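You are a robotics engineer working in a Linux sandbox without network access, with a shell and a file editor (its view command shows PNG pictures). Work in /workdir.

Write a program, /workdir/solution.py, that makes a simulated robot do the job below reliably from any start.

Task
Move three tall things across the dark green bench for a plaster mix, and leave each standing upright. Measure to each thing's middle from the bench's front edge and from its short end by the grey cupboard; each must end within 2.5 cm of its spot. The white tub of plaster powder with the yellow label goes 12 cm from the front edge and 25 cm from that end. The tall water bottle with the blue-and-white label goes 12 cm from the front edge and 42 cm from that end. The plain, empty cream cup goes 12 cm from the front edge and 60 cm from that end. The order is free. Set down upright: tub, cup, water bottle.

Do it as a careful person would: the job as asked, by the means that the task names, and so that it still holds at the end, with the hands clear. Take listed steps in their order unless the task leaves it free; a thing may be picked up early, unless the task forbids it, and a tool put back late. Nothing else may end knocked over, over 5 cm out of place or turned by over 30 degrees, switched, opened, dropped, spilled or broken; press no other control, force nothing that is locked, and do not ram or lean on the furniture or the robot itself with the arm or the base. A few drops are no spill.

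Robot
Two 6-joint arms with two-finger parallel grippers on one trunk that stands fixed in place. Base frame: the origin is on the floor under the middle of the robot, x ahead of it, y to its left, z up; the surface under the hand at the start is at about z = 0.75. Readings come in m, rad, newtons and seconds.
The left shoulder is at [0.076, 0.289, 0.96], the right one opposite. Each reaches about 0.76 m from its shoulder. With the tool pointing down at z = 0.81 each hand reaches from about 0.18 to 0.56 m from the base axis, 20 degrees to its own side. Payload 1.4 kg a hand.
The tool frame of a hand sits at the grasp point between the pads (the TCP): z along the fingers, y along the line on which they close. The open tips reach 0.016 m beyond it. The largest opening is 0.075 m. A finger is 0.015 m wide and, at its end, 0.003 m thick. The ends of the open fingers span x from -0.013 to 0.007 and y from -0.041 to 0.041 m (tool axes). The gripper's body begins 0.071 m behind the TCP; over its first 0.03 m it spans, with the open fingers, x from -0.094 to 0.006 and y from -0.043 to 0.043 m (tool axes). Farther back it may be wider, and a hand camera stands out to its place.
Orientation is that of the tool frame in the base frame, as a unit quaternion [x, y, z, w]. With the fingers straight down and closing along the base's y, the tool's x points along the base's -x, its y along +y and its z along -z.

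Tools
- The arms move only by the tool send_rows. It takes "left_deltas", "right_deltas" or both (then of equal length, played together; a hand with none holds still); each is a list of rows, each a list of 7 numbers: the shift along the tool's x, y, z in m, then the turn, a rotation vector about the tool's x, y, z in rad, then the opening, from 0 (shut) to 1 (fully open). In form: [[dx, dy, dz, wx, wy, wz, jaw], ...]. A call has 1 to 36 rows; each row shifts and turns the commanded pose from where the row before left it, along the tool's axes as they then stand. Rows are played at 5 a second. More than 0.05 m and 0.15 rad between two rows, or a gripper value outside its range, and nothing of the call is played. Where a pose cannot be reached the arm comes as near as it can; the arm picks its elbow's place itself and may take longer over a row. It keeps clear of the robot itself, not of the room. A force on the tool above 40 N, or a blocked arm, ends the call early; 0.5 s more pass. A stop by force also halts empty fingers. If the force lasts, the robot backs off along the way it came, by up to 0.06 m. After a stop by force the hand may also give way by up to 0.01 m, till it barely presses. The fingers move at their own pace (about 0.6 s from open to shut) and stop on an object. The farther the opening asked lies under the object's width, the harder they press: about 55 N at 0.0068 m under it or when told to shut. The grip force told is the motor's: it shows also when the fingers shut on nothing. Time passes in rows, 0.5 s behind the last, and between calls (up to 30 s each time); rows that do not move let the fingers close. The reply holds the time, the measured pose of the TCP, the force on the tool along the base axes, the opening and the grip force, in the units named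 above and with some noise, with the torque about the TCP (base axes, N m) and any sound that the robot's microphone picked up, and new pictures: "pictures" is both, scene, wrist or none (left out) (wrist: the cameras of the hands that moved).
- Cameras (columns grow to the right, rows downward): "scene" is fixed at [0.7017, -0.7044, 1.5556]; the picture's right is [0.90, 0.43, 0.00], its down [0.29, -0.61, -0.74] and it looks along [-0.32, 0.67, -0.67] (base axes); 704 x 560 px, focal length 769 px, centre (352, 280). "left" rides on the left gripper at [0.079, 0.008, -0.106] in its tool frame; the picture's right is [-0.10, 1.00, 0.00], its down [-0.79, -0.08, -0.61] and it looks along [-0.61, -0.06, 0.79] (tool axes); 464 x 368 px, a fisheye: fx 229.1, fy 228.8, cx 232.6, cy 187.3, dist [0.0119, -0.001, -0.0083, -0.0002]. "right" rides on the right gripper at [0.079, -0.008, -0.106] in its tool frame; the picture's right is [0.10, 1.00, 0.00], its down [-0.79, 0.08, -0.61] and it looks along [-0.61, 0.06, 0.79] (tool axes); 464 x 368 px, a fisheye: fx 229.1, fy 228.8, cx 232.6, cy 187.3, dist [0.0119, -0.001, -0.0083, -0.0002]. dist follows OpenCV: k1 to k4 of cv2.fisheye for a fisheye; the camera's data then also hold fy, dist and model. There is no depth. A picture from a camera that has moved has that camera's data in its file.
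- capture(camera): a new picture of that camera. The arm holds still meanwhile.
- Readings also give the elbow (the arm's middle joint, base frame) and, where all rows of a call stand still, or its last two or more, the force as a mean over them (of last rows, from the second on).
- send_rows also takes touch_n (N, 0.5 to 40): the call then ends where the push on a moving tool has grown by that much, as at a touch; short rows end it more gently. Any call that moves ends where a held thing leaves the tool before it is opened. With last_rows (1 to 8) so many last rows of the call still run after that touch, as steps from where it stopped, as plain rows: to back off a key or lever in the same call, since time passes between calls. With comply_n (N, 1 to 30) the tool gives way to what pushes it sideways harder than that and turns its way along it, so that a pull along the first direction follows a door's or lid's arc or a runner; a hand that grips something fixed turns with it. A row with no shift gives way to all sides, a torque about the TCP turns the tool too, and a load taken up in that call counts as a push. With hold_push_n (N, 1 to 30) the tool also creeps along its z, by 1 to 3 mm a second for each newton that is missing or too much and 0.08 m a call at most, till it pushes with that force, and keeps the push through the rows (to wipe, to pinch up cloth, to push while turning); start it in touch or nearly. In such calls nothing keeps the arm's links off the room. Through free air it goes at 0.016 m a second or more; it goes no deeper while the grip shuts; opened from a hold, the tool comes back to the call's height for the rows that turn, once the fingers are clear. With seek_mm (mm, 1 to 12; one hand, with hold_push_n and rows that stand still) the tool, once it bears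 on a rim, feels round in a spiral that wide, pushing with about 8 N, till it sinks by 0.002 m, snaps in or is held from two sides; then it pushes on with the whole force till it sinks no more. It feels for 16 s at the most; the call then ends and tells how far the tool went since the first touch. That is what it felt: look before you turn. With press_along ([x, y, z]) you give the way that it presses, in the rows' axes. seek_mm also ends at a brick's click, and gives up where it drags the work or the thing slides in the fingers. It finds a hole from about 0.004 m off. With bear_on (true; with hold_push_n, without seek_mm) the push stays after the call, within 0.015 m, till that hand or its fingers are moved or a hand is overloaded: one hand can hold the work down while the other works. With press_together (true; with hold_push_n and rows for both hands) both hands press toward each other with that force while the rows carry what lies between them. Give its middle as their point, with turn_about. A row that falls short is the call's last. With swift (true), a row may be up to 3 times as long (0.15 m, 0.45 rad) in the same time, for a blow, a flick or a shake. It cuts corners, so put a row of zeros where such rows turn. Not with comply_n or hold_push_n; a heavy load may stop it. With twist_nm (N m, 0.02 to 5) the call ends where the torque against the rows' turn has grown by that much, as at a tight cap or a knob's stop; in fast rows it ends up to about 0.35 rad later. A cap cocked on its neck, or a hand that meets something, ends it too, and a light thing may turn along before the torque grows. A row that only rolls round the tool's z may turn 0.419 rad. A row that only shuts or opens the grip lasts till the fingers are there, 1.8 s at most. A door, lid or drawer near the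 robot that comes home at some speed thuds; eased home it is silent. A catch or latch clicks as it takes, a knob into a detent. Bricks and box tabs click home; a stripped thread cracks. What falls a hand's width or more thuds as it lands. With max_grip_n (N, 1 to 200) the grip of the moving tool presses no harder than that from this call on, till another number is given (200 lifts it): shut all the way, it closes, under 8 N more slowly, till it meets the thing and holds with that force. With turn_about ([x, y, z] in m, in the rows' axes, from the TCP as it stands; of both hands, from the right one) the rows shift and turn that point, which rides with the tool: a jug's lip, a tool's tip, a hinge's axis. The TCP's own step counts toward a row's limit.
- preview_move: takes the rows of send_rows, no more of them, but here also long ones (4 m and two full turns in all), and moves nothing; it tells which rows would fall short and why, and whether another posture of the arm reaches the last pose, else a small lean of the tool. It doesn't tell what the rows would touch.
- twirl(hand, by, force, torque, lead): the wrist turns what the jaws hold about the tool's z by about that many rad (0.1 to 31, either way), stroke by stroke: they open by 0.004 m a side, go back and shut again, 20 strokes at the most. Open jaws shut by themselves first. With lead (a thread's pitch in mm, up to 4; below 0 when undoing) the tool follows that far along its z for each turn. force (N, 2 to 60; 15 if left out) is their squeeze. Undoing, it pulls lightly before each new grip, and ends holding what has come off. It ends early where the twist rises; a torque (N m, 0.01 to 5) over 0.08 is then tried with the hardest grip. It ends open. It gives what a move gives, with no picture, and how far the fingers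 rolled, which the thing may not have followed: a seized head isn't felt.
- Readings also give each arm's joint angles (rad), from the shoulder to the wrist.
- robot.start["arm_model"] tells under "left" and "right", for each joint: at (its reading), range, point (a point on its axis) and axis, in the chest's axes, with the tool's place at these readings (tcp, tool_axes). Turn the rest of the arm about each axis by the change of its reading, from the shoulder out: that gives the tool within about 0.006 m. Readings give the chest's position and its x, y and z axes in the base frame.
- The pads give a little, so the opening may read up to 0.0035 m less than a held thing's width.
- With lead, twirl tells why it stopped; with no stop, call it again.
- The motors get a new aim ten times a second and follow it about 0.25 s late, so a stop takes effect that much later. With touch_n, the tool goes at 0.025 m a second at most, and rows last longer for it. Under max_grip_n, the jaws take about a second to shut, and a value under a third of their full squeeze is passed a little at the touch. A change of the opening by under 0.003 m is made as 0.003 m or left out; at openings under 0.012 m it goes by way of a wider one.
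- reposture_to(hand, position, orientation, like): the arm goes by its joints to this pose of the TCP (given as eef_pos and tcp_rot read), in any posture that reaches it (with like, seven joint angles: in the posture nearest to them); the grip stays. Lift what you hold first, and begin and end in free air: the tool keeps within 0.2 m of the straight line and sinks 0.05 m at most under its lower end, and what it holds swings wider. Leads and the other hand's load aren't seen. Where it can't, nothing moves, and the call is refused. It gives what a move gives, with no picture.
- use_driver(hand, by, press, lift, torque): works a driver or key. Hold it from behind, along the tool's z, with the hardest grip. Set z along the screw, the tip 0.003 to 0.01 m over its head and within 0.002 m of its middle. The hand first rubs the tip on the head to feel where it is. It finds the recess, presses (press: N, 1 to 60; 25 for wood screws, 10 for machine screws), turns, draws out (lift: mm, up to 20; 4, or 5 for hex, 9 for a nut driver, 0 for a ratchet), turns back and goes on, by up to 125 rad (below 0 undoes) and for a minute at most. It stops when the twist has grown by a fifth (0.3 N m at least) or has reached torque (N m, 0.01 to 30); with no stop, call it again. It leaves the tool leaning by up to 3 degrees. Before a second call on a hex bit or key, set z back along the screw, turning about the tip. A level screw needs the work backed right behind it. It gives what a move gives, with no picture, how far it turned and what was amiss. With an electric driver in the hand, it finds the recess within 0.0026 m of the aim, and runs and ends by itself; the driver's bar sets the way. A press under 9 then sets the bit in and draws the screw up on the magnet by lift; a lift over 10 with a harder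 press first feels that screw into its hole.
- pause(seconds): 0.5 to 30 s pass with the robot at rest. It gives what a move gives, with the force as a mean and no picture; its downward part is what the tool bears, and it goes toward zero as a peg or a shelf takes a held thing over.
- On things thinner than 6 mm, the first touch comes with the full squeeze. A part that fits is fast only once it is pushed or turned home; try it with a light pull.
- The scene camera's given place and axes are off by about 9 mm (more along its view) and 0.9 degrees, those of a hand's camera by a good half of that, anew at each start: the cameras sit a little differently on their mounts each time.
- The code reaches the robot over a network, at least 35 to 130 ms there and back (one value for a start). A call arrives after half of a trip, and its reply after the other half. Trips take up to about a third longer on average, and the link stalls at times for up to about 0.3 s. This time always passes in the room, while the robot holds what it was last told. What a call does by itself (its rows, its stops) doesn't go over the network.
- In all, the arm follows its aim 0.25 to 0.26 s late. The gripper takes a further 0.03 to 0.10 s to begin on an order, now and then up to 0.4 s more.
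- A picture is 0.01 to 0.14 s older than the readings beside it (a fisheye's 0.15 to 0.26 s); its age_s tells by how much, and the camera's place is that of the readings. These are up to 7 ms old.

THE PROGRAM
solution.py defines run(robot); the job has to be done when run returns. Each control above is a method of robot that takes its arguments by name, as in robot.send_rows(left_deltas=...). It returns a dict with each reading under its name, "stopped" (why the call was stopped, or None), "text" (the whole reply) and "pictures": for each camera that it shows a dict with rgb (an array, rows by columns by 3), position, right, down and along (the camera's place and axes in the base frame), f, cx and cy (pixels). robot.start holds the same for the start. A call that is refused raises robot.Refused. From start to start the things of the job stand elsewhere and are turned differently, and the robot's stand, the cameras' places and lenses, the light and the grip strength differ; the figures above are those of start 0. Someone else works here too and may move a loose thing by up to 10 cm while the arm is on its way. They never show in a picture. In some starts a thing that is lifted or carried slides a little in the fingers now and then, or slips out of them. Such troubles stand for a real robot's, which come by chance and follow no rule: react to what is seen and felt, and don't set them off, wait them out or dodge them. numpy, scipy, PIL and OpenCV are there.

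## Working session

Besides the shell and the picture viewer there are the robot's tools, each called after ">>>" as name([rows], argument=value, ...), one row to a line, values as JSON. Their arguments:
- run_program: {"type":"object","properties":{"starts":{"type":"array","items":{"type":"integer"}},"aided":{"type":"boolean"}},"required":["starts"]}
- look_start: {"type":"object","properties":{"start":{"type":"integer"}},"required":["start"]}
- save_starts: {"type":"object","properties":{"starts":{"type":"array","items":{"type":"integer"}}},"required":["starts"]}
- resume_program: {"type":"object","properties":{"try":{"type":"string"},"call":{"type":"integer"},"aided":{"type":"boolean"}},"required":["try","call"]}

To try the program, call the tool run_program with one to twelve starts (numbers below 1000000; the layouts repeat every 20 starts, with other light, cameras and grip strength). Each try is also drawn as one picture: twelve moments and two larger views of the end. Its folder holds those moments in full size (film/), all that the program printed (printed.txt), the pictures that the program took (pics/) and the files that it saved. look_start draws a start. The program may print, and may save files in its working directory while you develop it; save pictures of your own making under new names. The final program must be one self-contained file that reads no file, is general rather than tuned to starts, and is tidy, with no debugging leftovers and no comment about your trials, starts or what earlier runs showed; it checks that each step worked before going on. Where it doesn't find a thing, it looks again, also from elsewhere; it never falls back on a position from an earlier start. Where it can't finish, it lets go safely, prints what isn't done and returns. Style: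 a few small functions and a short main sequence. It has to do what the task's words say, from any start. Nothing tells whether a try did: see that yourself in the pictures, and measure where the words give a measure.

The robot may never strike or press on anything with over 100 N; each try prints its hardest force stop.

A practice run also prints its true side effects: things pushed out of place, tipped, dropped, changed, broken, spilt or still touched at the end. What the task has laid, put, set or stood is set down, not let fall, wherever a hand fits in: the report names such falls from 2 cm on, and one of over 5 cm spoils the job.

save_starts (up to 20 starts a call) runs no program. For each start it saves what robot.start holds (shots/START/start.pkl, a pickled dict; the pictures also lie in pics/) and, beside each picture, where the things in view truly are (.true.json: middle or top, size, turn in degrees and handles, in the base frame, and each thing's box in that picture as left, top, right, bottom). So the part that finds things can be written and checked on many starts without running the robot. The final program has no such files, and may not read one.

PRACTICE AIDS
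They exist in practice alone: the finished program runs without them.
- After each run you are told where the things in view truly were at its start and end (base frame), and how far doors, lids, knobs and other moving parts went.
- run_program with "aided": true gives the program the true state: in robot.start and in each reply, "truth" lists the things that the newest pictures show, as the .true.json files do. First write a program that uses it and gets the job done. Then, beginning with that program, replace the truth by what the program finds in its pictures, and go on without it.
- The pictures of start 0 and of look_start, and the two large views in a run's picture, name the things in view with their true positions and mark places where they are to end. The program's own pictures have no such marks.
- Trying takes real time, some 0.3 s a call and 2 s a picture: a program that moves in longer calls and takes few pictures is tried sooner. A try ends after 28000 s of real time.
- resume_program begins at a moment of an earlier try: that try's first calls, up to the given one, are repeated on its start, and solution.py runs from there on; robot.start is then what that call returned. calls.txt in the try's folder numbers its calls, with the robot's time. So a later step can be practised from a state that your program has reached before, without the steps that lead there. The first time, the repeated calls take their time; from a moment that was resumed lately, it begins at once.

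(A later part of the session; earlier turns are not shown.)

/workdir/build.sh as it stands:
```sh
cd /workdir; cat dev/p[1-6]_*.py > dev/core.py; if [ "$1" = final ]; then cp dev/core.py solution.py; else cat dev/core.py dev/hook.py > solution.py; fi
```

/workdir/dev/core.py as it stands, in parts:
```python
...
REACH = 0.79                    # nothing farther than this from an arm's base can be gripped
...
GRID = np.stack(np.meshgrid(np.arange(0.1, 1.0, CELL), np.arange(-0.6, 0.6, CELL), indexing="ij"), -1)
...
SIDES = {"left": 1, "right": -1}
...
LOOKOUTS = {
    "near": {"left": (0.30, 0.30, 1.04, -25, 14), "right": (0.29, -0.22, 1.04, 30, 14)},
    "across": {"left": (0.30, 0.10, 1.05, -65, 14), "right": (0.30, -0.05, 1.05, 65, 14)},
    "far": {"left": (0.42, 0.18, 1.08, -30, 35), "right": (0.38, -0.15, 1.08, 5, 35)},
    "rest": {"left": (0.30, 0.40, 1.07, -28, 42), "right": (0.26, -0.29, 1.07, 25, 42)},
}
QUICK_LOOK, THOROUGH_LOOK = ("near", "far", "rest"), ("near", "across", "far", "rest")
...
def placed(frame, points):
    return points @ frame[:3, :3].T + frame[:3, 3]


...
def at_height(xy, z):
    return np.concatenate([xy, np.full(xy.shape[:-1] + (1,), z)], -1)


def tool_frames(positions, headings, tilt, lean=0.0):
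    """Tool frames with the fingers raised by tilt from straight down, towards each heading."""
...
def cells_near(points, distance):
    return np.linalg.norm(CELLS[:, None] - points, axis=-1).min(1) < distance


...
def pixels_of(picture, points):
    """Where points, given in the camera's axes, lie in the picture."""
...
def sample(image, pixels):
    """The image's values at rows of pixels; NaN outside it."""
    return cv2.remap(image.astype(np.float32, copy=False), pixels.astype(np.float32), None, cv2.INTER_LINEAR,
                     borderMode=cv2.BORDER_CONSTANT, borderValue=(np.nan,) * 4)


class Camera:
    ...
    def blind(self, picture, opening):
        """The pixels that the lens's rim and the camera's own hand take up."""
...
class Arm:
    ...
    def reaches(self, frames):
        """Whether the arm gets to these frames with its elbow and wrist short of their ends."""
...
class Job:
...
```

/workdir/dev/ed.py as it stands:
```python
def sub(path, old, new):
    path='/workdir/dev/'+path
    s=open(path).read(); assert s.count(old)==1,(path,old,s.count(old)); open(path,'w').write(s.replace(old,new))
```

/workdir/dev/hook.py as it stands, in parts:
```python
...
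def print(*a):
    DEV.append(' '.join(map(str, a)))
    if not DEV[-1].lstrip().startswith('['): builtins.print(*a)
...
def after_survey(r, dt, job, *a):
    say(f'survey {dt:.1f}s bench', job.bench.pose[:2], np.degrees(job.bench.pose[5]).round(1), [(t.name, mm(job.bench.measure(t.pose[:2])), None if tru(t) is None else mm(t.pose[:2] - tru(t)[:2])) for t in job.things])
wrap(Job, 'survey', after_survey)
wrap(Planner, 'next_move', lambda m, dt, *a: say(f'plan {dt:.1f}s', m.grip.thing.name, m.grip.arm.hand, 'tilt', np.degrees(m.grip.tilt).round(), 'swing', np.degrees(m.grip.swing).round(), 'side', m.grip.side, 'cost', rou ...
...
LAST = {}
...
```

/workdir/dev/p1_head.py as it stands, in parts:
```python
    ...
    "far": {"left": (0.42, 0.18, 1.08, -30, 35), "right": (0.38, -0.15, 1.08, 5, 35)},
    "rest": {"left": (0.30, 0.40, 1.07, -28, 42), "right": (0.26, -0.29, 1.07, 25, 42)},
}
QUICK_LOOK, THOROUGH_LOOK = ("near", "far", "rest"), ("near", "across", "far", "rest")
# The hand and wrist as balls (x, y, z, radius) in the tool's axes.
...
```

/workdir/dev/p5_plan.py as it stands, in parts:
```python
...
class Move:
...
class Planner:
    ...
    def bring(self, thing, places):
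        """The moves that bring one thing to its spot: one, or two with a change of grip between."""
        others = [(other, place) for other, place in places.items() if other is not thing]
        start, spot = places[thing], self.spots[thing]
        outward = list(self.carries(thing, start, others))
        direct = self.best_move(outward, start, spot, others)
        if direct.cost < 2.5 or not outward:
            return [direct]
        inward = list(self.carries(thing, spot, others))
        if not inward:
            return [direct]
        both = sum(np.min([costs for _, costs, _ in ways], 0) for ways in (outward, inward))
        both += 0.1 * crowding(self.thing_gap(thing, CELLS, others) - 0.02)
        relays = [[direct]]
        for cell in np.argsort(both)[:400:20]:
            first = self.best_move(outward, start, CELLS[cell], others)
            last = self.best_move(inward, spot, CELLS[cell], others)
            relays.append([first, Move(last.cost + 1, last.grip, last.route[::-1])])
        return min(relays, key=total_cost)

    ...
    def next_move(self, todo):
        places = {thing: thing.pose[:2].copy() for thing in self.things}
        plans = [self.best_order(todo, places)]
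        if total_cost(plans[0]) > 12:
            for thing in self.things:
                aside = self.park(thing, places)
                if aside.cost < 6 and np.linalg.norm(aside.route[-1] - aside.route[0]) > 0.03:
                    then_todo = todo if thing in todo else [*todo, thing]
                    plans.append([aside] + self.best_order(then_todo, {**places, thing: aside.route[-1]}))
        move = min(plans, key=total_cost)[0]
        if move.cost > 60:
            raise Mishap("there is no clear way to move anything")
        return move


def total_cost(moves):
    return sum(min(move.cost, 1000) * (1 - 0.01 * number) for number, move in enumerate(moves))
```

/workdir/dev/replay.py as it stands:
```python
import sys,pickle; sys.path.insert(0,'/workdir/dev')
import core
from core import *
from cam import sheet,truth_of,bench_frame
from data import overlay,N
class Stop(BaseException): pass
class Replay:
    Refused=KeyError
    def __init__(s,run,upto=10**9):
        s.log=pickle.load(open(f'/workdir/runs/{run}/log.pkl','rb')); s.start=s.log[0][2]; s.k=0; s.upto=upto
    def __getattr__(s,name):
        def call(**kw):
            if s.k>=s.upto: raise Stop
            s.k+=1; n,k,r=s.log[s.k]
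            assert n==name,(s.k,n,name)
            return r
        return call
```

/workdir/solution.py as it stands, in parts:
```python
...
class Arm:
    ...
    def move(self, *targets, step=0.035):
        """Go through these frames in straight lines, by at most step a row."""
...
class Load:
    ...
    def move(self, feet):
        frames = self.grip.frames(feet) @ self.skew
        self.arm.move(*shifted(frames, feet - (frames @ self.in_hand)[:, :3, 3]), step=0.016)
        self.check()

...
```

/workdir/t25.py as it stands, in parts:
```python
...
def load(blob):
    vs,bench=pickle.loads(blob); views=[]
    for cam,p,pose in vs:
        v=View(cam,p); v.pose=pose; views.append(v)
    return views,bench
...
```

View /workdir/v/a.png

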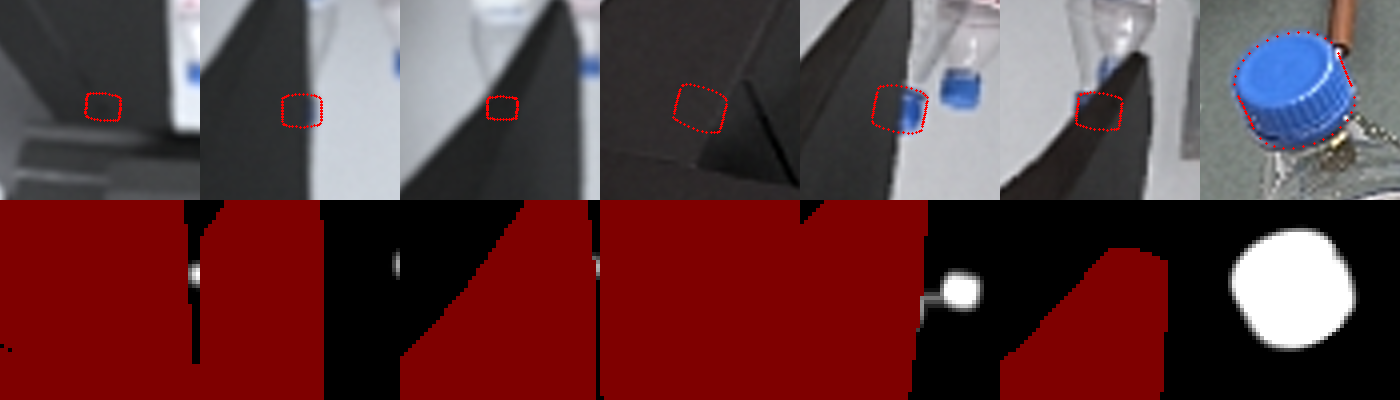

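```bash
cd /workdir && cat > t34.py <<'EOF'
import sys; sys.path.insert(0,'dev')
from t24 import *
vs,bench,things=pickle.load(open('/tmp/s3.pkl','rb'))
cams={c.name:(c,p) for c,p,_ in vs}
class R: pass
r=R(); r.start=pickle.load(open("shots/134/start.pkl",'rb')); job=Job(r); arms={a.hand:a for a in job.arms}
free={h:ndimage.distance_transform_edt(~np.pad(cams[h][0].blind(cams[h][1],0.075),1,constant_values=True))[1:-1,1:-1] for h in SIDES}
def sees(h,lo,z):
    c,p=cams[h]; *pos,hd,tl=lo; f=tool_frames(pos,np.radians(hd),np.radians(tl))@c.mount
    q=placed(np.linalg.inv(f),at_height(GRID,z)); d=np.linalg.norm(q,axis=-1)
    return np.nan_to_num(sample(free[h],pixels_of(p,q)))>229*0.018/d+8
ok=(cells_near([a.base for a in job.arms],REACH).reshape(GRID.shape[:2]))&(GRID[...,0]>0.25)&(GRID[...,1]>-0.45)&(GRID[...,1]<0.35)
def show(los,z=0.955):
    n=sum(sees(h,lo,z).astype(int) for h,lo in los)
    for i in range(76,14,-3): print('%.2f '%GRID[i,0,0]+''.join((str(n[i,j]) if n[i,j] else '#') if ok[i,j] else ' ' for j in range(96,14,-1)))
    print('none',(ok&(n==0)).sum(),'one',(ok&(n==1)).sum(),'of',ok.sum())
if __name__=='__main__':
    for L in (QUICK_LOOK,THOROUGH_LOOK): show([(h,LOOKOUTS[n][h]) for n in L for h in SIDES])
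EOF
python3 t34.py
```

```text
0.86                                                                                   
0.83   3222222222223443333444                         44322222111############1111111223
0.80   22233222222333333344444444444455     666544444333332222###############1111122233
0.77   2222223322333333233444444444455555666655544433333333111##############11112222333
0.74   222222222444333333333444444455555555555555333333322211###############11222233344
0.71   222222223333444433333333444555554444555444433322222221##############122233444444
0.68   222222233333334544433333344555444444444444432222222222############12333334444444
0.65   2222223333333444334444434443344444333344333332222222221#####11111222333344555555
0.62   22223333333344444333345554333334333333233333332222222222111111122334445555555555
0.59   22233333333344444444443344444322223222223333333233333322122222333334455555555554
0.56   34444443333444444443333333333333211122223444444434444443322333333334555555555554
0.53   44444444445554444333333332222233332233344455555555444444443333333345555555555544
0.50   24444444455555544444333222222233344444444555555555544444444433333455555555555444
0.47   22233344555555444444333333333333333344444445555555554444444444444555555555555444
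0.44   22222223344455555444444444444443333333344444455555555444444444445555566655554444
0.41   22222233333333433444444444444444444443333344455555555544444445566666555555544444
0.38   22222333333332222233333444444444444444444444455666665554444445655555555555444444
0.35   32233333333222222222233333333334555555555544444455555555544445555555555544444433
0.32   33333333332222222222333444444444444444444444444444455555555555555555555444443333
0.29   44444444444444444444444444444444444444443443333333444444444444444444322222222222
0.26   44444444444444444444444444444444444444444444444444444444444443322222222222221111
none 259 one 148 of 4626
0.86                                                                                   
0.83   3222222222223443333444                         44322222111############1111111223
0.80   22233222222333333344444445556677     776544444333332222###############1111122233
0.77   2222223322333333233444445555577777888855544433333333111##############11112222333
0.74   222222222444333333333445555567777777766555333333322211###############11222233344
0.71   222222223333444433333344555666776666666554433322222221##############122233444444
0.68   222222233333334544433444455666566666555555432222222222############12333334444445
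0.65   2222223333333444334455545554455666544455444332222222221#####11111222333344566666
0.62   22223333333344444344456665444445554444344444332222222222111111122334446666666666
0.59   33233333333344444555554455555433334333334444433233333322122222333345566666666665
0.56   45555543333444455554444444444444212233334555555434444443322334444445666666666665
0.53   55555555555554555444444443333343333344455566666655444444454444444456666666666655
0.50   35555555566666655555444333333333344555555666666665545555555544444566666666666555
0.47   33344455666667666655444444444333333355555556666676665555555555555666666666666555
0.44   33333334455567777666665555554443333334455556677776666555555555556666677766665555
0.41   33333344444455655666666666544444444443355566677777666655555556677777666666655555
0.38   33333444444444444455555665555554445555566666677888776665555556766666666655444444
0.35   43344444444333344444455555555556777777777766666666666666644445555555555544444433
0.32   33333333332222223344555666666666666666666655554444455555555555555555555444443333
0.29   44444444444444444455555555555555555555554554433333444444444444444444322222222222
0.26   44444444444444444445555555555554455555555555444444444444444443322222222222221111
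none 259 one 136 of 4626
```

```bash
cd /workdir && cat > t35.py <<'EOF'
from t34 import *
base=[(h,LOOKOUTS[n][h]) for n in QUICK_LOOK for h in SIDES]
n0=sum(sees(h,lo,0.955).astype(int) for h,lo in base)
res=[]
for hl,tl,hr,tr in product((-55,-45,-10,-30),(35,50,55),(-20,-15,-10,5,25),(35,50,55)):
    l=(0.42,0.18,1.08,hl,tl); r=(0.38,-0.15,1.08,hr,tr)
    re=[bool(arms[h].reaches(tool_frames(lo[:3],np.radians(lo[3]),np.radians(lo[4])))) for h,lo in (('left',l),('right',r))]
    n=n0+sees('left',l,0.955)+sees('right',r,0.955)
    res.append(((ok&(n==0)).sum(),(ok&(n==1)).sum(),(ok&(n==2)).sum(),hl,tl,hr,tr,re))
for x in sorted(res)[:25]: print(*x)
EOF
python3 t35.py
```

```text
0 0 284 -55 55 25 55 [True, True]
0 0 285 -45 55 25 55 [True, True]
0 0 287 -55 50 25 55 [True, True]
0 0 289 -55 35 25 55 [True, True]
0 0 293 -45 55 25 50 [True, True]
0 0 340 -55 35 25 50 [True, True]
0 0 367 -55 50 25 50 [True, True]
0 0 375 -55 55 25 50 [True, True]
0 0 388 -55 35 5 55 [True, True]
0 0 400 -55 55 5 55 [True, True]
0 0 402 -55 50 5 55 [True, True]
0 0 403 -45 55 5 55 [True, True]
0 0 432 -55 35 -10 55 [True, True]
0 0 445 -55 55 -10 55 [True, True]
0 0 445 -45 55 -10 55 [True, True]
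0 0 447 -55 50 -10 55 [True, True]
0 0 465 -55 35 -15 55 [True, True]
0 0 466 -45 55 -15 55 [True, True]
0 0 473 -45 55 -20 35 [True, True]
0 0 473 -45 55 -20 50 [True, True]
0 0 473 -45 55 -20 55 [True, True]
0 0 478 -55 35 -15 50 [True, True]
0 0 481 -45 55 -15 50 [True, True]
0 0 490 -55 35 -20 35 [True, True]
0 0 491 -55 35 -20 50 [True, True]
```

```bash
cd /workdir && PYTHONPATH=dev python3 - <<'EOF'
from ed import sub
sub('p1_head.py', '''    "rest": {"left"''', '''    "raised": {"left": (0.42, 0.18, 1.08, -55, 50), "right": (0.38, -0.15, 1.08, 25, 55)},
    "rest": {"left"''')
sub('p1_head.py', '''QUICK_LOOK, THOROUGH_LOOK = ("near", "far", "rest"), ("near", "across", "far", "rest")''',
 '''QUICK_LOOK, THOROUGH_LOOK = ("near", "far", "raised", "rest"), tuple(LOOKOUTS)''')
s=open('dev/hook.py').read()
s=s.replace("for t in job.things])\nwrap(Job, 'survey'", "for t in job.things], LAST['s'])\nwrap(Job, 'survey'")
open('dev/hook.py','w').write(s)
EOF
sh build.sh; sed -n 38,50p solution.py; grep -n "LAST\['s'\])" dev/hook.py | cut -c1-60
```

```text
CELLS = GRID.reshape(-1, 2)

SIDES = {"left": 1, "right": -1}
# Where the hands look over the bench from (x, y, z, heading and tilt in degrees). They wait at "rest".
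LOOKOUTS = {
    "near": {"left": (0.30, 0.30, 1.04, -25, 14), "right": (0.29, -0.22, 1.04, 30, 14)},
    "across": {"left": (0.30, 0.10, 1.05, -65, 14), "right": (0.30, -0.05, 1.05, 65, 14)},
    "far": {"left": (0.42, 0.18, 1.08, -30, 35), "right": (0.38, -0.15, 1.08, 5, 35)},
    "raised": {"left": (0.42, 0.18, 1.08, -55, 50), "right": (0.38, -0.15, 1.08, 25, 55)},
    "rest": {"left": (0.30, 0.40, 1.07, -28, 42), "right": (0.26, -0.29, 1.07, 25, 42)},
}
QUICK_LOOK, THOROUGH_LOOK = ("near", "far", "raised", "rest"), tuple(LOOKOUTS)
# The hand and wrist as balls (x, y, z, radius) in the tool's axes.
37:    say(f'survey {dt:.1f}s bench', job.bench.pose[:2], np
```

>>> run_program(starts=[134,112,108,102], aided=true)

```text
start 134: the program ran to its end; ended at 510 s after 352 calls; force stops 0; side effects: none; picture: runs/036_start134/film.png
truly, at the start (base frame, m): plaster tub middle [0.455, -0.317, 0.795], turned 22.0 degrees; workbench top [0.392, -0.308, 0.75], turned -135.0 degrees; instrument cup middle [0.455, -0.057, 0.798], turned 174.0 degrees; water bottle middle [0.776, -0.258, 0.856], turned 56.0 degrees; black phone middle [0.412, -0.454, 0.829], turned -91.0 degrees; yellow note middle [0.29, -0.547, 1.027], turned -135.0 degrees; white plastic dish middle [0.312, -0.544, 1.067], turned -135.0 degrees; grey phone stand middle [0.33, -0.53, 0.766], turned -141.0 degrees; plaster mixing spatula middle [0.645, -0.33, 0.755], turned -135.0 degrees; pair of casts in bite middle [0.431, -0.552, 0.78], turned -59.0 degrees; bagged cast middle [0.512, -0.57, 0.845], turned -133.0 degrees; lid middle [0.776, -0.258, 0.96], turned 56.0 degrees; pink wax wad middle [0.383, -0.582, 0.76], turned -150.0 degrees
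truly, at the end (base frame, m): plaster tub middle [0.571, 0.21, 0.795], turned 89.0 degrees; workbench top [0.392, -0.308, 0.75], turned -135.0 degrees; instrument cup middle [0.32, -0.033, 0.798], turned 170.0 degrees; water bottle middle [0.454, 0.091, 0.856], turned 99.0 degrees; white plastic dish middle [0.312, -0.544, 1.067], turned -135.0 degrees; yellow note middle [0.29, -0.547, 1.027], turned -135.0 degrees; black phone middle [0.412, -0.454, 0.829], turned -91.0 degrees; blue job tray middle [0.431, -0.587, 1.074], turned -133.0 degrees; beige note middle [0.209, -0.629, 1.012], turned -135.0 degrees; lid middle [0.454, 0.091, 0.96], turned 99.0 degrees; grey phone stand middle [0.33, -0.53, 0.766], turned -141.0 degrees; cream note middle [0.147, -0.681, 1.012], turned -135.0 degrees; pair of casts in bite middle [0.431, -0.552, 0.78], turned -59.0 degrees; bagged cast middle [0.301, -0.619, 0.796], turned 15.0 degrees; bagged cast middle [0.512, -0.57, 0.845], turned -133.0 degrees; pink wax wad middle [0.383, -0.582, 0.76], turned -150.0 degrees
truly, parts that move: articulator upper arm turns from 0 (shut) to 115 (open) degrees: -0 at the start, -0 to -0 on the way, -0 at the end; top bench drawer unit drawer slides from 0 (shut) to 495 (open) mm: 0 at the start, 0 to 0 on the way, 0 at the end; second bench drawer unit drawer slides from 0 (shut) to 495 (open) mm: 0 at the start, 0 to 0 on the way, 0 at the end; kitchen scale tare button slides from 0 (shut) to 2 (open) mm: -0 at the start, -0 to -0 on the way, -0 at the end
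The tub stands 0.7 cm from its spot.
The bottle stands 1.1 cm from its spot.
The cup stands 0.5 cm from its spot.

start 112: the program ran to its end; ended at 320 s after 254 calls; force stops 0; side effects: none; picture: runs/036_start112/film.png
truly, at the start (base frame, m): plaster tub middle [0.506, -0.321, 0.795], turned -140.0 degrees; workbench top [0.393, -0.308, 0.75], turned -135.0 degrees; instrument cup middle [0.532, 0.073, 0.798], turned -34.0 degrees; water bottle middle [0.674, -0.129, 0.856], turned -100.0 degrees; black phone middle [0.412, -0.454, 0.829], turned -91.0 degrees; lid middle [0.674, -0.129, 0.96], turned -100.0 degrees; grey phone stand middle [0.33, -0.53, 0.766], turned -141.0 degrees
truly, at the end (base frame, m): plaster tub middle [0.576, 0.212, 0.795], turned -69.0 degrees; workbench top [0.393, -0.308, 0.75], turned -135.0 degrees; instrument cup middle [0.317, -0.03, 0.798], turned -59.0 degrees; water bottle middle [0.458, 0.092, 0.856], turned -70.0 degrees; white plastic dish middle [0.312, -0.544, 1.067], turned -135.0 degrees; yellow note middle [0.29, -0.547, 1.027], turned -135.0 degrees; black phone middle [0.412, -0.454, 0.829], turned -91.0 degrees; blue job tray middle [0.431, -0.587, 1.074], turned -133.0 degrees; beige note middle [0.209, -0.629, 1.012], turned -135.0 degrees; lid middle [0.458, 0.092, 0.96], turned -70.0 degrees; grey phone stand middle [0.33, -0.53, 0.766], turned -141.0 degrees; cream note middle [0.147, -0.681, 1.012], turned -135.0 degrees; pair of casts in bite middle [0.432, -0.552, 0.78], turned -59.0 degrees; bagged cast middle [0.301, -0.619, 0.796], turned 15.0 degrees; bagged cast middle [0.512, -0.57, 0.845], turned -133.0 degrees; pink wax wad middle [0.383, -0.582, 0.76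], turned -150.0 degrees
truly, parts that move: kitchen scale tare button slides from 0 (shut) to 2 (open) mm: -0 at the start, -0 to -0 on the way, -0 at the end; top bench drawer unit drawer slides from 0 (shut) to 495 (open) mm: 0 at the start, 0 to 0 on the way, 0 at the end; articulator upper arm turns from 0 (shut) to 115 (open) degrees: -0 at the start, -0 to -0 on the way, -0 at the end; second bench drawer unit drawer slides from 0 (shut) to 495 (open) mm: 0 at the start, 0 to 0 on the way, 0 at the end
The tub stands 1.3 cm from its spot.
The bottle stands 1.5 cm from its spot.
The cup stands 0.6 cm from its spot.

start 108: the program ran to its end; ended at 241 s after 188 calls; force stops 0; side effects: none; picture: runs/036_start108/film.png
truly, at the start (base frame, m): plaster tub middle [0.44, -0.365, 0.795], turned -34.0 degrees; workbench top [0.545, -0.39, 0.75], turned -90.0 degrees; instrument cup middle [0.293, -0.128, 0.798], turned 144.0 degrees; water bottle middle [0.478, -0.137, 0.856], turned -78.0 degrees; lid middle [0.478, -0.137, 0.96], turned -78.0 degrees; green mixing bowl middle [0.474, 0.06, 0.788], turned -90.0 degrees; kitchen scale tare button middle [0.438, 0.175, 0.769], slid to -0.0 (shut 0.0, open 0.002); articulator upper arm middle [0.595, 0.11, 0.804], turned to -0.0 degrees (shut 0.0, open 115.0); kitchen scale middle [0.524, 0.23, 0.759], turned -90.0 degrees; brass hinge articulator middle [0.609, 0.11, 0.785], turned -90.0 degrees; water beaker middle [0.634, 0.03, 0.798], turned -90.0 degrees
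truly, at the end (base frame, m): plaster tub middle [0.306, 0.1, 0.795], turned 41.0 degrees; workbench top [0.545, -0.39, 0.75], turned -90.0 degrees; instrument cup middle [0.3, -0.244, 0.798], turned 116.0 degrees; water bottle middle [0.301, -0.069, 0.856], turned -55.0 degrees; lid middle [0.301, -0.069, 0.96], turned -55.0 degrees; kitchen scale tare button middle [0.438, 0.175, 0.769], slid to -0.0 (shut 0.0, open 0.002); kitchen scale middle [0.524, 0.23, 0.759], turned -90.0 degrees
truly, parts that move: kitchen scale tare button slides from 0 (shut) to 2 (open) mm: -0 at the start, -0 to -0 on the way, -0 at the end; articulator upper arm turns from 0 (shut) to 115 (open) degrees: -0 at the start, -0 to -0 on the way, -0 at the end; top bench drawer unit drawer slides from 0 (shut) to 495 (open) mm: 0 at the start, 0 to 0 on the way, 0 at the end
The tub stands 0.7 cm from its spot.
The bottle stands 0.2 cm from its spot.
The cup stands 0.3 cm from its spot.

start 102: the program ran to its end; ended at 247 s after 207 calls; force stops 0; side effects: none; picture: runs/036_start102/film.png
truly, at the start (base frame, m): plaster tub middle [0.622, -0.078, 0.795], turned -3.0 degrees; workbench top [0.645, -0.29, 0.75], turned -90.0 degrees; instrument cup middle [0.51, 0.028, 0.798], turned -86.0 degrees; water bottle middle [0.743, -0.039, 0.856], turned 26.0 degrees; kitchen scale tare button middle [0.648, 0.275, 0.769], slid to -0.0 (shut 0.0, open 0.002); green mixing bowl middle [0.684, 0.16, 0.788], turned -90.0 degrees; lid middle [0.743, -0.039, 0.96], turned 26.0 degrees
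truly, at the end (base frame, m): plaster tub middle [0.401, 0.2, 0.795], turned 37.0 degrees; workbench top [0.645, -0.29, 0.75], turned -90.0 degrees; instrument cup middle [0.399, -0.149, 0.798], turned -95.0 degrees; water bottle middle [0.409, 0.041, 0.856], turned 50.0 degrees; lid middle [0.409, 0.041, 0.96], turned 50.0 degrees
truly, parts that move: kitchen scale tare button slides from 0 (shut) to 2 (open) mm: -0 at the start, -0 to -0 on the way, -0 at the end; top bench drawer unit drawer slides from 0 (shut) to 495 (open) mm: 0 at the start, 0 to 0 on the way, 0 at the end; articulator upper arm turns from 0 (shut) to 115 (open) degrees: -0 at the start, -0 to -0 on the way, -0 at the end; second bench drawer unit drawer slides from 0 (shut) to 495 (open) mm: 0 at the start, 0 to 0 on the way, 0 at the end
The tub stands 0.2 cm from its spot.
The bottle stands 1.5 cm from its spot.
The cup stands 0.1 cm from its spot.
```

```bash
cd /workdir && for s in 134 112 108 102; do echo == $s; grep -E "survey|plan|!!" runs/036_start$s/dev.txt | cut -c1-230; done
```

```text
== 134
[21] survey 11.0s bench [0.6528 0.4783] -134.7 [('tub', [702.3, 418.2], [1.1, 1.9]), ('bottle', [433.9, 603.8], [0.8, 3.2]), ('cup', [517.1, 233.6], [0.2, 3.4])] [232, 253, 151, 185, 393, 175, 392]
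[21] plan 40.7s cup right tilt 20.0 swing 0.0 side -1 cost 0.18 [ 0.4552 -0.0536] [ 0.36 -0.05] 6
[75] survey 7.1s bench [0.6546 0.4786] -134.8 [('tub', [703.4, 418.0], [1.0, 1.8]), ('bottle', [434.5, 603.3], [1.0, 3.3]), ('cup', [582.3, 163.0], [0.2, 2.4])] [224, 258, 161, 215, 393, 166, 374]
[75] plan 23.1s cup left tilt 20.0 swing 0.0 side 1 cost 0.13 [ 0.3602 -0.0496] [ 0.3173 -0.0319] 3
[129] survey 7.2s bench [0.655  0.4792] -134.8 [('tub', [703.4, 417.8], [1.3, 2.5]), ('bottle', [435.2, 603.5], [1.0, 3.2]), ('cup', [597.4, 121.0], [0.2, 2.8])] [228, 251, 159, 223, 401, 165, 373]
[129] plan 13.6s tub right tilt 20.0 swing 0.0 side 1 cost 0.13 [ 0.4563 -0.3145] [ 0.48 -0.29] 2
[180] survey 7.8s bench [0.6547 0.479 ] -134.8 [('tub', [672.5, 415.6], [1.2, 2.9]), ('bottle', [434.8, 603.2], [0.8, 3.5]), ('cup', [597.3, 120.8], [-0.2, 2.9])] [226, 250, 159, 223, 413, 185, 379]
[180] plan 10.4s tub right tilt 20.0 swing 0.0 side 1 cost 0.4 [ 0.4762 -0.2911] [0.5 0. ] 15
[233] survey 8.3s bench [0.653  0.4781] -134.7 [('tub', [451.6, 234.1], [-0.5, 3.5]), ('bottle', [433.8, 603.5], [0.4, 3.2]), ('cup', [595.0, 120.3], [-0.3, 3.8])] [226, 251, 157, 164, 409, 171, 379]
[233] plan 15.3s tub left tilt 20.0 swing 0.0 side 1 cost 0.34 [ 0.5015 -0.0075] [0.5623 0.216 ] 12
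[286] survey 8.3s bench [0.6497 0.4755] -134.6 [('tub', [244.3, 125.5], [-3.7, 3.5]), ('bottle', [431.5, 603.5], [-0.1, 2.3]), ('cup', [592.2, 120.5], [-0.7, 2.5])] [229, 231, 159, 221, 349, 165, 380]
[286] plan 3.7s bottle right tilt 75.0 swing 0.0 side 0 cost 12.63 [ 0.7759 -0.2557] [0.44   0.0923] 21
[352] survey 8.2s bench [0.6523 0.476 ] -134.8 [('tub', [245.5, 125.8], [-2.4, 3.1]), ('bottle', [412.2, 128.2], [-1.0, 2.1]), ('cup', [594.5, 120.4], [-1.0, 2.2])] [222, 225, 168, 216, 336, 377, 378]
== 112
[21] survey 11.2s bench [0.6574 0.475 ] -135.2 [('tub', [669.3, 457.5], [-1.8, -0.1]), ('bottle', [414.0, 441.1], [0.0, -0.7]), ('cup', [370.7, 196.0], [0.2, 1.9])] [243, 305, 153, 222, 410, 289, 401]
[21] plan 8.9s cup left tilt 20.0 swing 0.0 side 1 cost 0.33 [0.5322 0.0749] [ 0.3158 -0.0326] 11
[83] survey 7.2s bench [0.6614 0.4764] -135.4 [('tub', [671.0, 457.2], [-1.6, 0.7]), ('bottle', [416.5, 440.5], [-0.0, -0.7]), ('cup', [598.3, 116.6], [0.1, 3.4])] [238, 277, 160, 239, 408, 307, 351]
[83] plan 2.6s tub right tilt 20.0 swing 0.0 side 1 cost 0.36 [ 0.5044 -0.3203] [ 0.51 -0.05] 14
[137] survey 7.8s bench [0.6619 0.477 ] -135.5 [('tub', [478.1, 278.6], [-0.7, 2.1]), ('bottle', [416.7, 440.8], [-0.2, -0.5]), ('cup', [598.4, 116.6], [-0.0, 4.3])] [237, 294, 157, 178, 415, 296, 360]
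[137] plan 3.0s tub left tilt 40.0 swing 0.0 side 1 cost 0.46 [ 0.5163 -0.0569] [0.5678 0.2161] 15
[195] survey 8.1s bench [0.6563 0.4736] -135.3 [('tub', [240.5, 127.8], [-0.8, 1.6]), ('bottle', [412.7, 440.9], [-0.9, -1.1]), ('cup', [594.7, 116.1], [-1.7, 2.8])] [235, 269, 158, 235, 350, 289, 351]
[195] plan 0.2s bottle right tilt 55.0 swing 0.0 side 0 cost 0.56 [ 0.6731 -0.1301] [0.4422 0.0929] 13
[254] survey 7.9s bench [0.656  0.4734] -135.2 [('tub', [240.3, 127.9], [-0.6, 1.4]), ('bottle', [408.8, 129.5], [-1.1, 1.6]), ('cup', [594.9, 116.2], [-1.6, 2.0])] [235, 261, 169, 223, 309, 383, 358]
== 108
[21] survey 10.2s bench [0.184  0.3522] -90.0 [('tub', [717.7, 261.4], [5.6, -0.4]), ('bottle', [489.4, 300.6], [6.7, -0.2]), ('cup', [480.4, 113.9], [5.0, -0.2])] [138, 198, 204, 83, 350, 373, 269]
[21] plan 17.1s cup right tilt 20.0 swing 0.0 side -1 cost 0.25 [ 0.298  -0.1282] [ 0.3042 -0.2478] 7
[70] survey 7.1s bench [0.186  0.3545] -90.2 [('tub', [718.4, 260.6], [4.4, 0.3]), ('bottle', [490.6, 300.2], [6.7, 0.0]), ('cup', [597.9, 120.6], [4.8, 0.2])] [204, 196, 199, 88, 356, 373, 274]
[70] plan 3.6s tub right tilt 30.0 swing 25.0 side 1 cost 1.65 [ 0.4444 -0.3647] [0.3052 0.1042] 24
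[131] survey 7.4s bench [0.1869 0.3529] -90.2 [('tub', [250.2, 127.0], [7.1, 2.3]), ('bottle', [489.6, 299.7], [6.9, -0.7]), ('cup', [596.7, 120.7], [5.6, -0.2])] [204, 193, 199, 125, 234, 366, 275]
[131] plan 0.6s bottle right tilt 45.0 swing 0.0 side 0 cost 0.38 [ 0.4849 -0.1377] [ 0.3055 -0.0675] 9
[188] survey 7.4s bench [0.1863 0.3526] -90.1 [('tub', [250.5, 126.8], [6.4, 1.8]), ('bottle', [421.4, 121.8], [5.9, -0.1]), ('cup', [596.7, 120.7], [5.4, -0.4])] [208, 194, 201, 143, 219, 409, 239]
== 102
[21] survey 10.9s bench [0.2758 0.4518] -90.0 [('tub', [530.9, 343.6], [-3.1, -1.4]), ('bottle', [492.5, 465.6], [-2.1, -2.1]), ('cup', [424.3, 231.8], [-2.8, -0.7])] [343, 240, 122, 179, 396, 459, 394]
[21] plan 5.6s cup right tilt 30.0 swing 0.0 side 1 cost 0.35 [0.5072 0.0273] [ 0.3952 -0.1483] 10
[78] survey 7.5s bench [0.2757 0.452 ] -89.9 [('tub', [531.1, 343.7], [-2.0, -0.7]), ('bottle', [492.8, 465.7], [-1.0, -1.3]), ('cup', [601.7, 120.2], [-2.5, -0.5])] [334, 239, 124, 230, 426, 462, 349]
[78] plan 0.8s tub right tilt 40.0 swing 0.0 side 1 cost 0.54 [ 0.62   -0.0787] [0.396  0.2021] 15
[144] survey 7.6s bench [0.2757 0.4512] -90.0 [('tub', [250.6, 122.7], [-2.5, 0.7]), ('bottle', [492.6, 466.3], [-0.8, -2.1]), ('cup', [601.7, 120.2], [-2.7, -1.4])] [335, 227, 128, 234, 320, 472, 346]
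[144] plan 0.0s bottle right tilt 85.0 swing 0.0 side 0 cost 0.71 [ 0.7422 -0.0411] [0.3959 0.0313] 18
[207] survey 7.7s bench [0.2762 0.4472] -90.1 [('tub', [249.0, 122.3], [-2.8, -2.0]), ('bottle', [408.5, 129.9], [-3.5, -2.5]), ('cup', [598.9, 119.8], [-3.8, -2.9])] [333, 224, 143, 194, 316, 367, 344]
```

```bash
cd /workdir && PYTHONPATH=dev python3 - <<'EOF'
from ed import sub
sub('p5_plan.py', "relays.append([first, Move(last.cost + 1, last.grip, last.route[::-1])])", "relays.append([first, replace(last, route=last.route[::-1])])")
sub('p5_plan.py', "if total_cost(plans[0]) > 12:", "if total_cost(plans[0]) > 15:")
sub('p5_plan.py', '''def total_cost(moves):
    return sum(min(move.cost, 1000) * (1 - 0.01 * number) for number, move in enumerate(moves))''',
'''def total_cost(moves):
    """Each move counts for 1 beyond its own cost; awkward ones are best left till last."""
    return sum((1 + min(move.cost, 1000)) * (1 - 0.01 * number) for number, move in enumerate(moves))''')
EOF
sh build.sh final && cp solution.py final_v4.py && awk 'length>120' solution.py | wc -l && python3 -c "
import ast,sys
src=open('solution.py').read(); t=ast.parse(src)
names={n.id for n in ast.walk(t) if isinstance(n,ast.Name) and isinstance(n.ctx,ast.Load)}|{n.attr for n in ast.walk(t) if isinstance(n,ast.Attribute)}
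defs=[n.name for n in ast.walk(t) if isinstance(n,(ast.FunctionDef,ast.ClassDef))]+[x.id for n in t.body if isinstance(n,ast.Assign) for g in n.targets for x in ast.walk(g) if isinstance(x,ast.Name)]+[a.asname or a.name for n in t.body if isinstance(n,(ast.Import,ast.ImportFrom)) for a in n.names]
print('unused',[d for d in defs if d not in names])
print('longest',sorted(((n.end_lineno-n.lineno+1,n.name) for n in ast.walk(t) if isinstance(n,ast.FunctionDef)),reverse=True)[:6])
"; grep -nE "open\(|pickle|truth|start [0-9]" solution.py
```

```text
0
unused ['run', '__init__', '__init__', '__init__', '__init__', '__init__', '__init__']
longest [(35, 'align'), (22, 'trace'), (22, 'things_of_the_job'), (20, 'rough_bench'), (19, 'bring'), (18, 'carries')]
```

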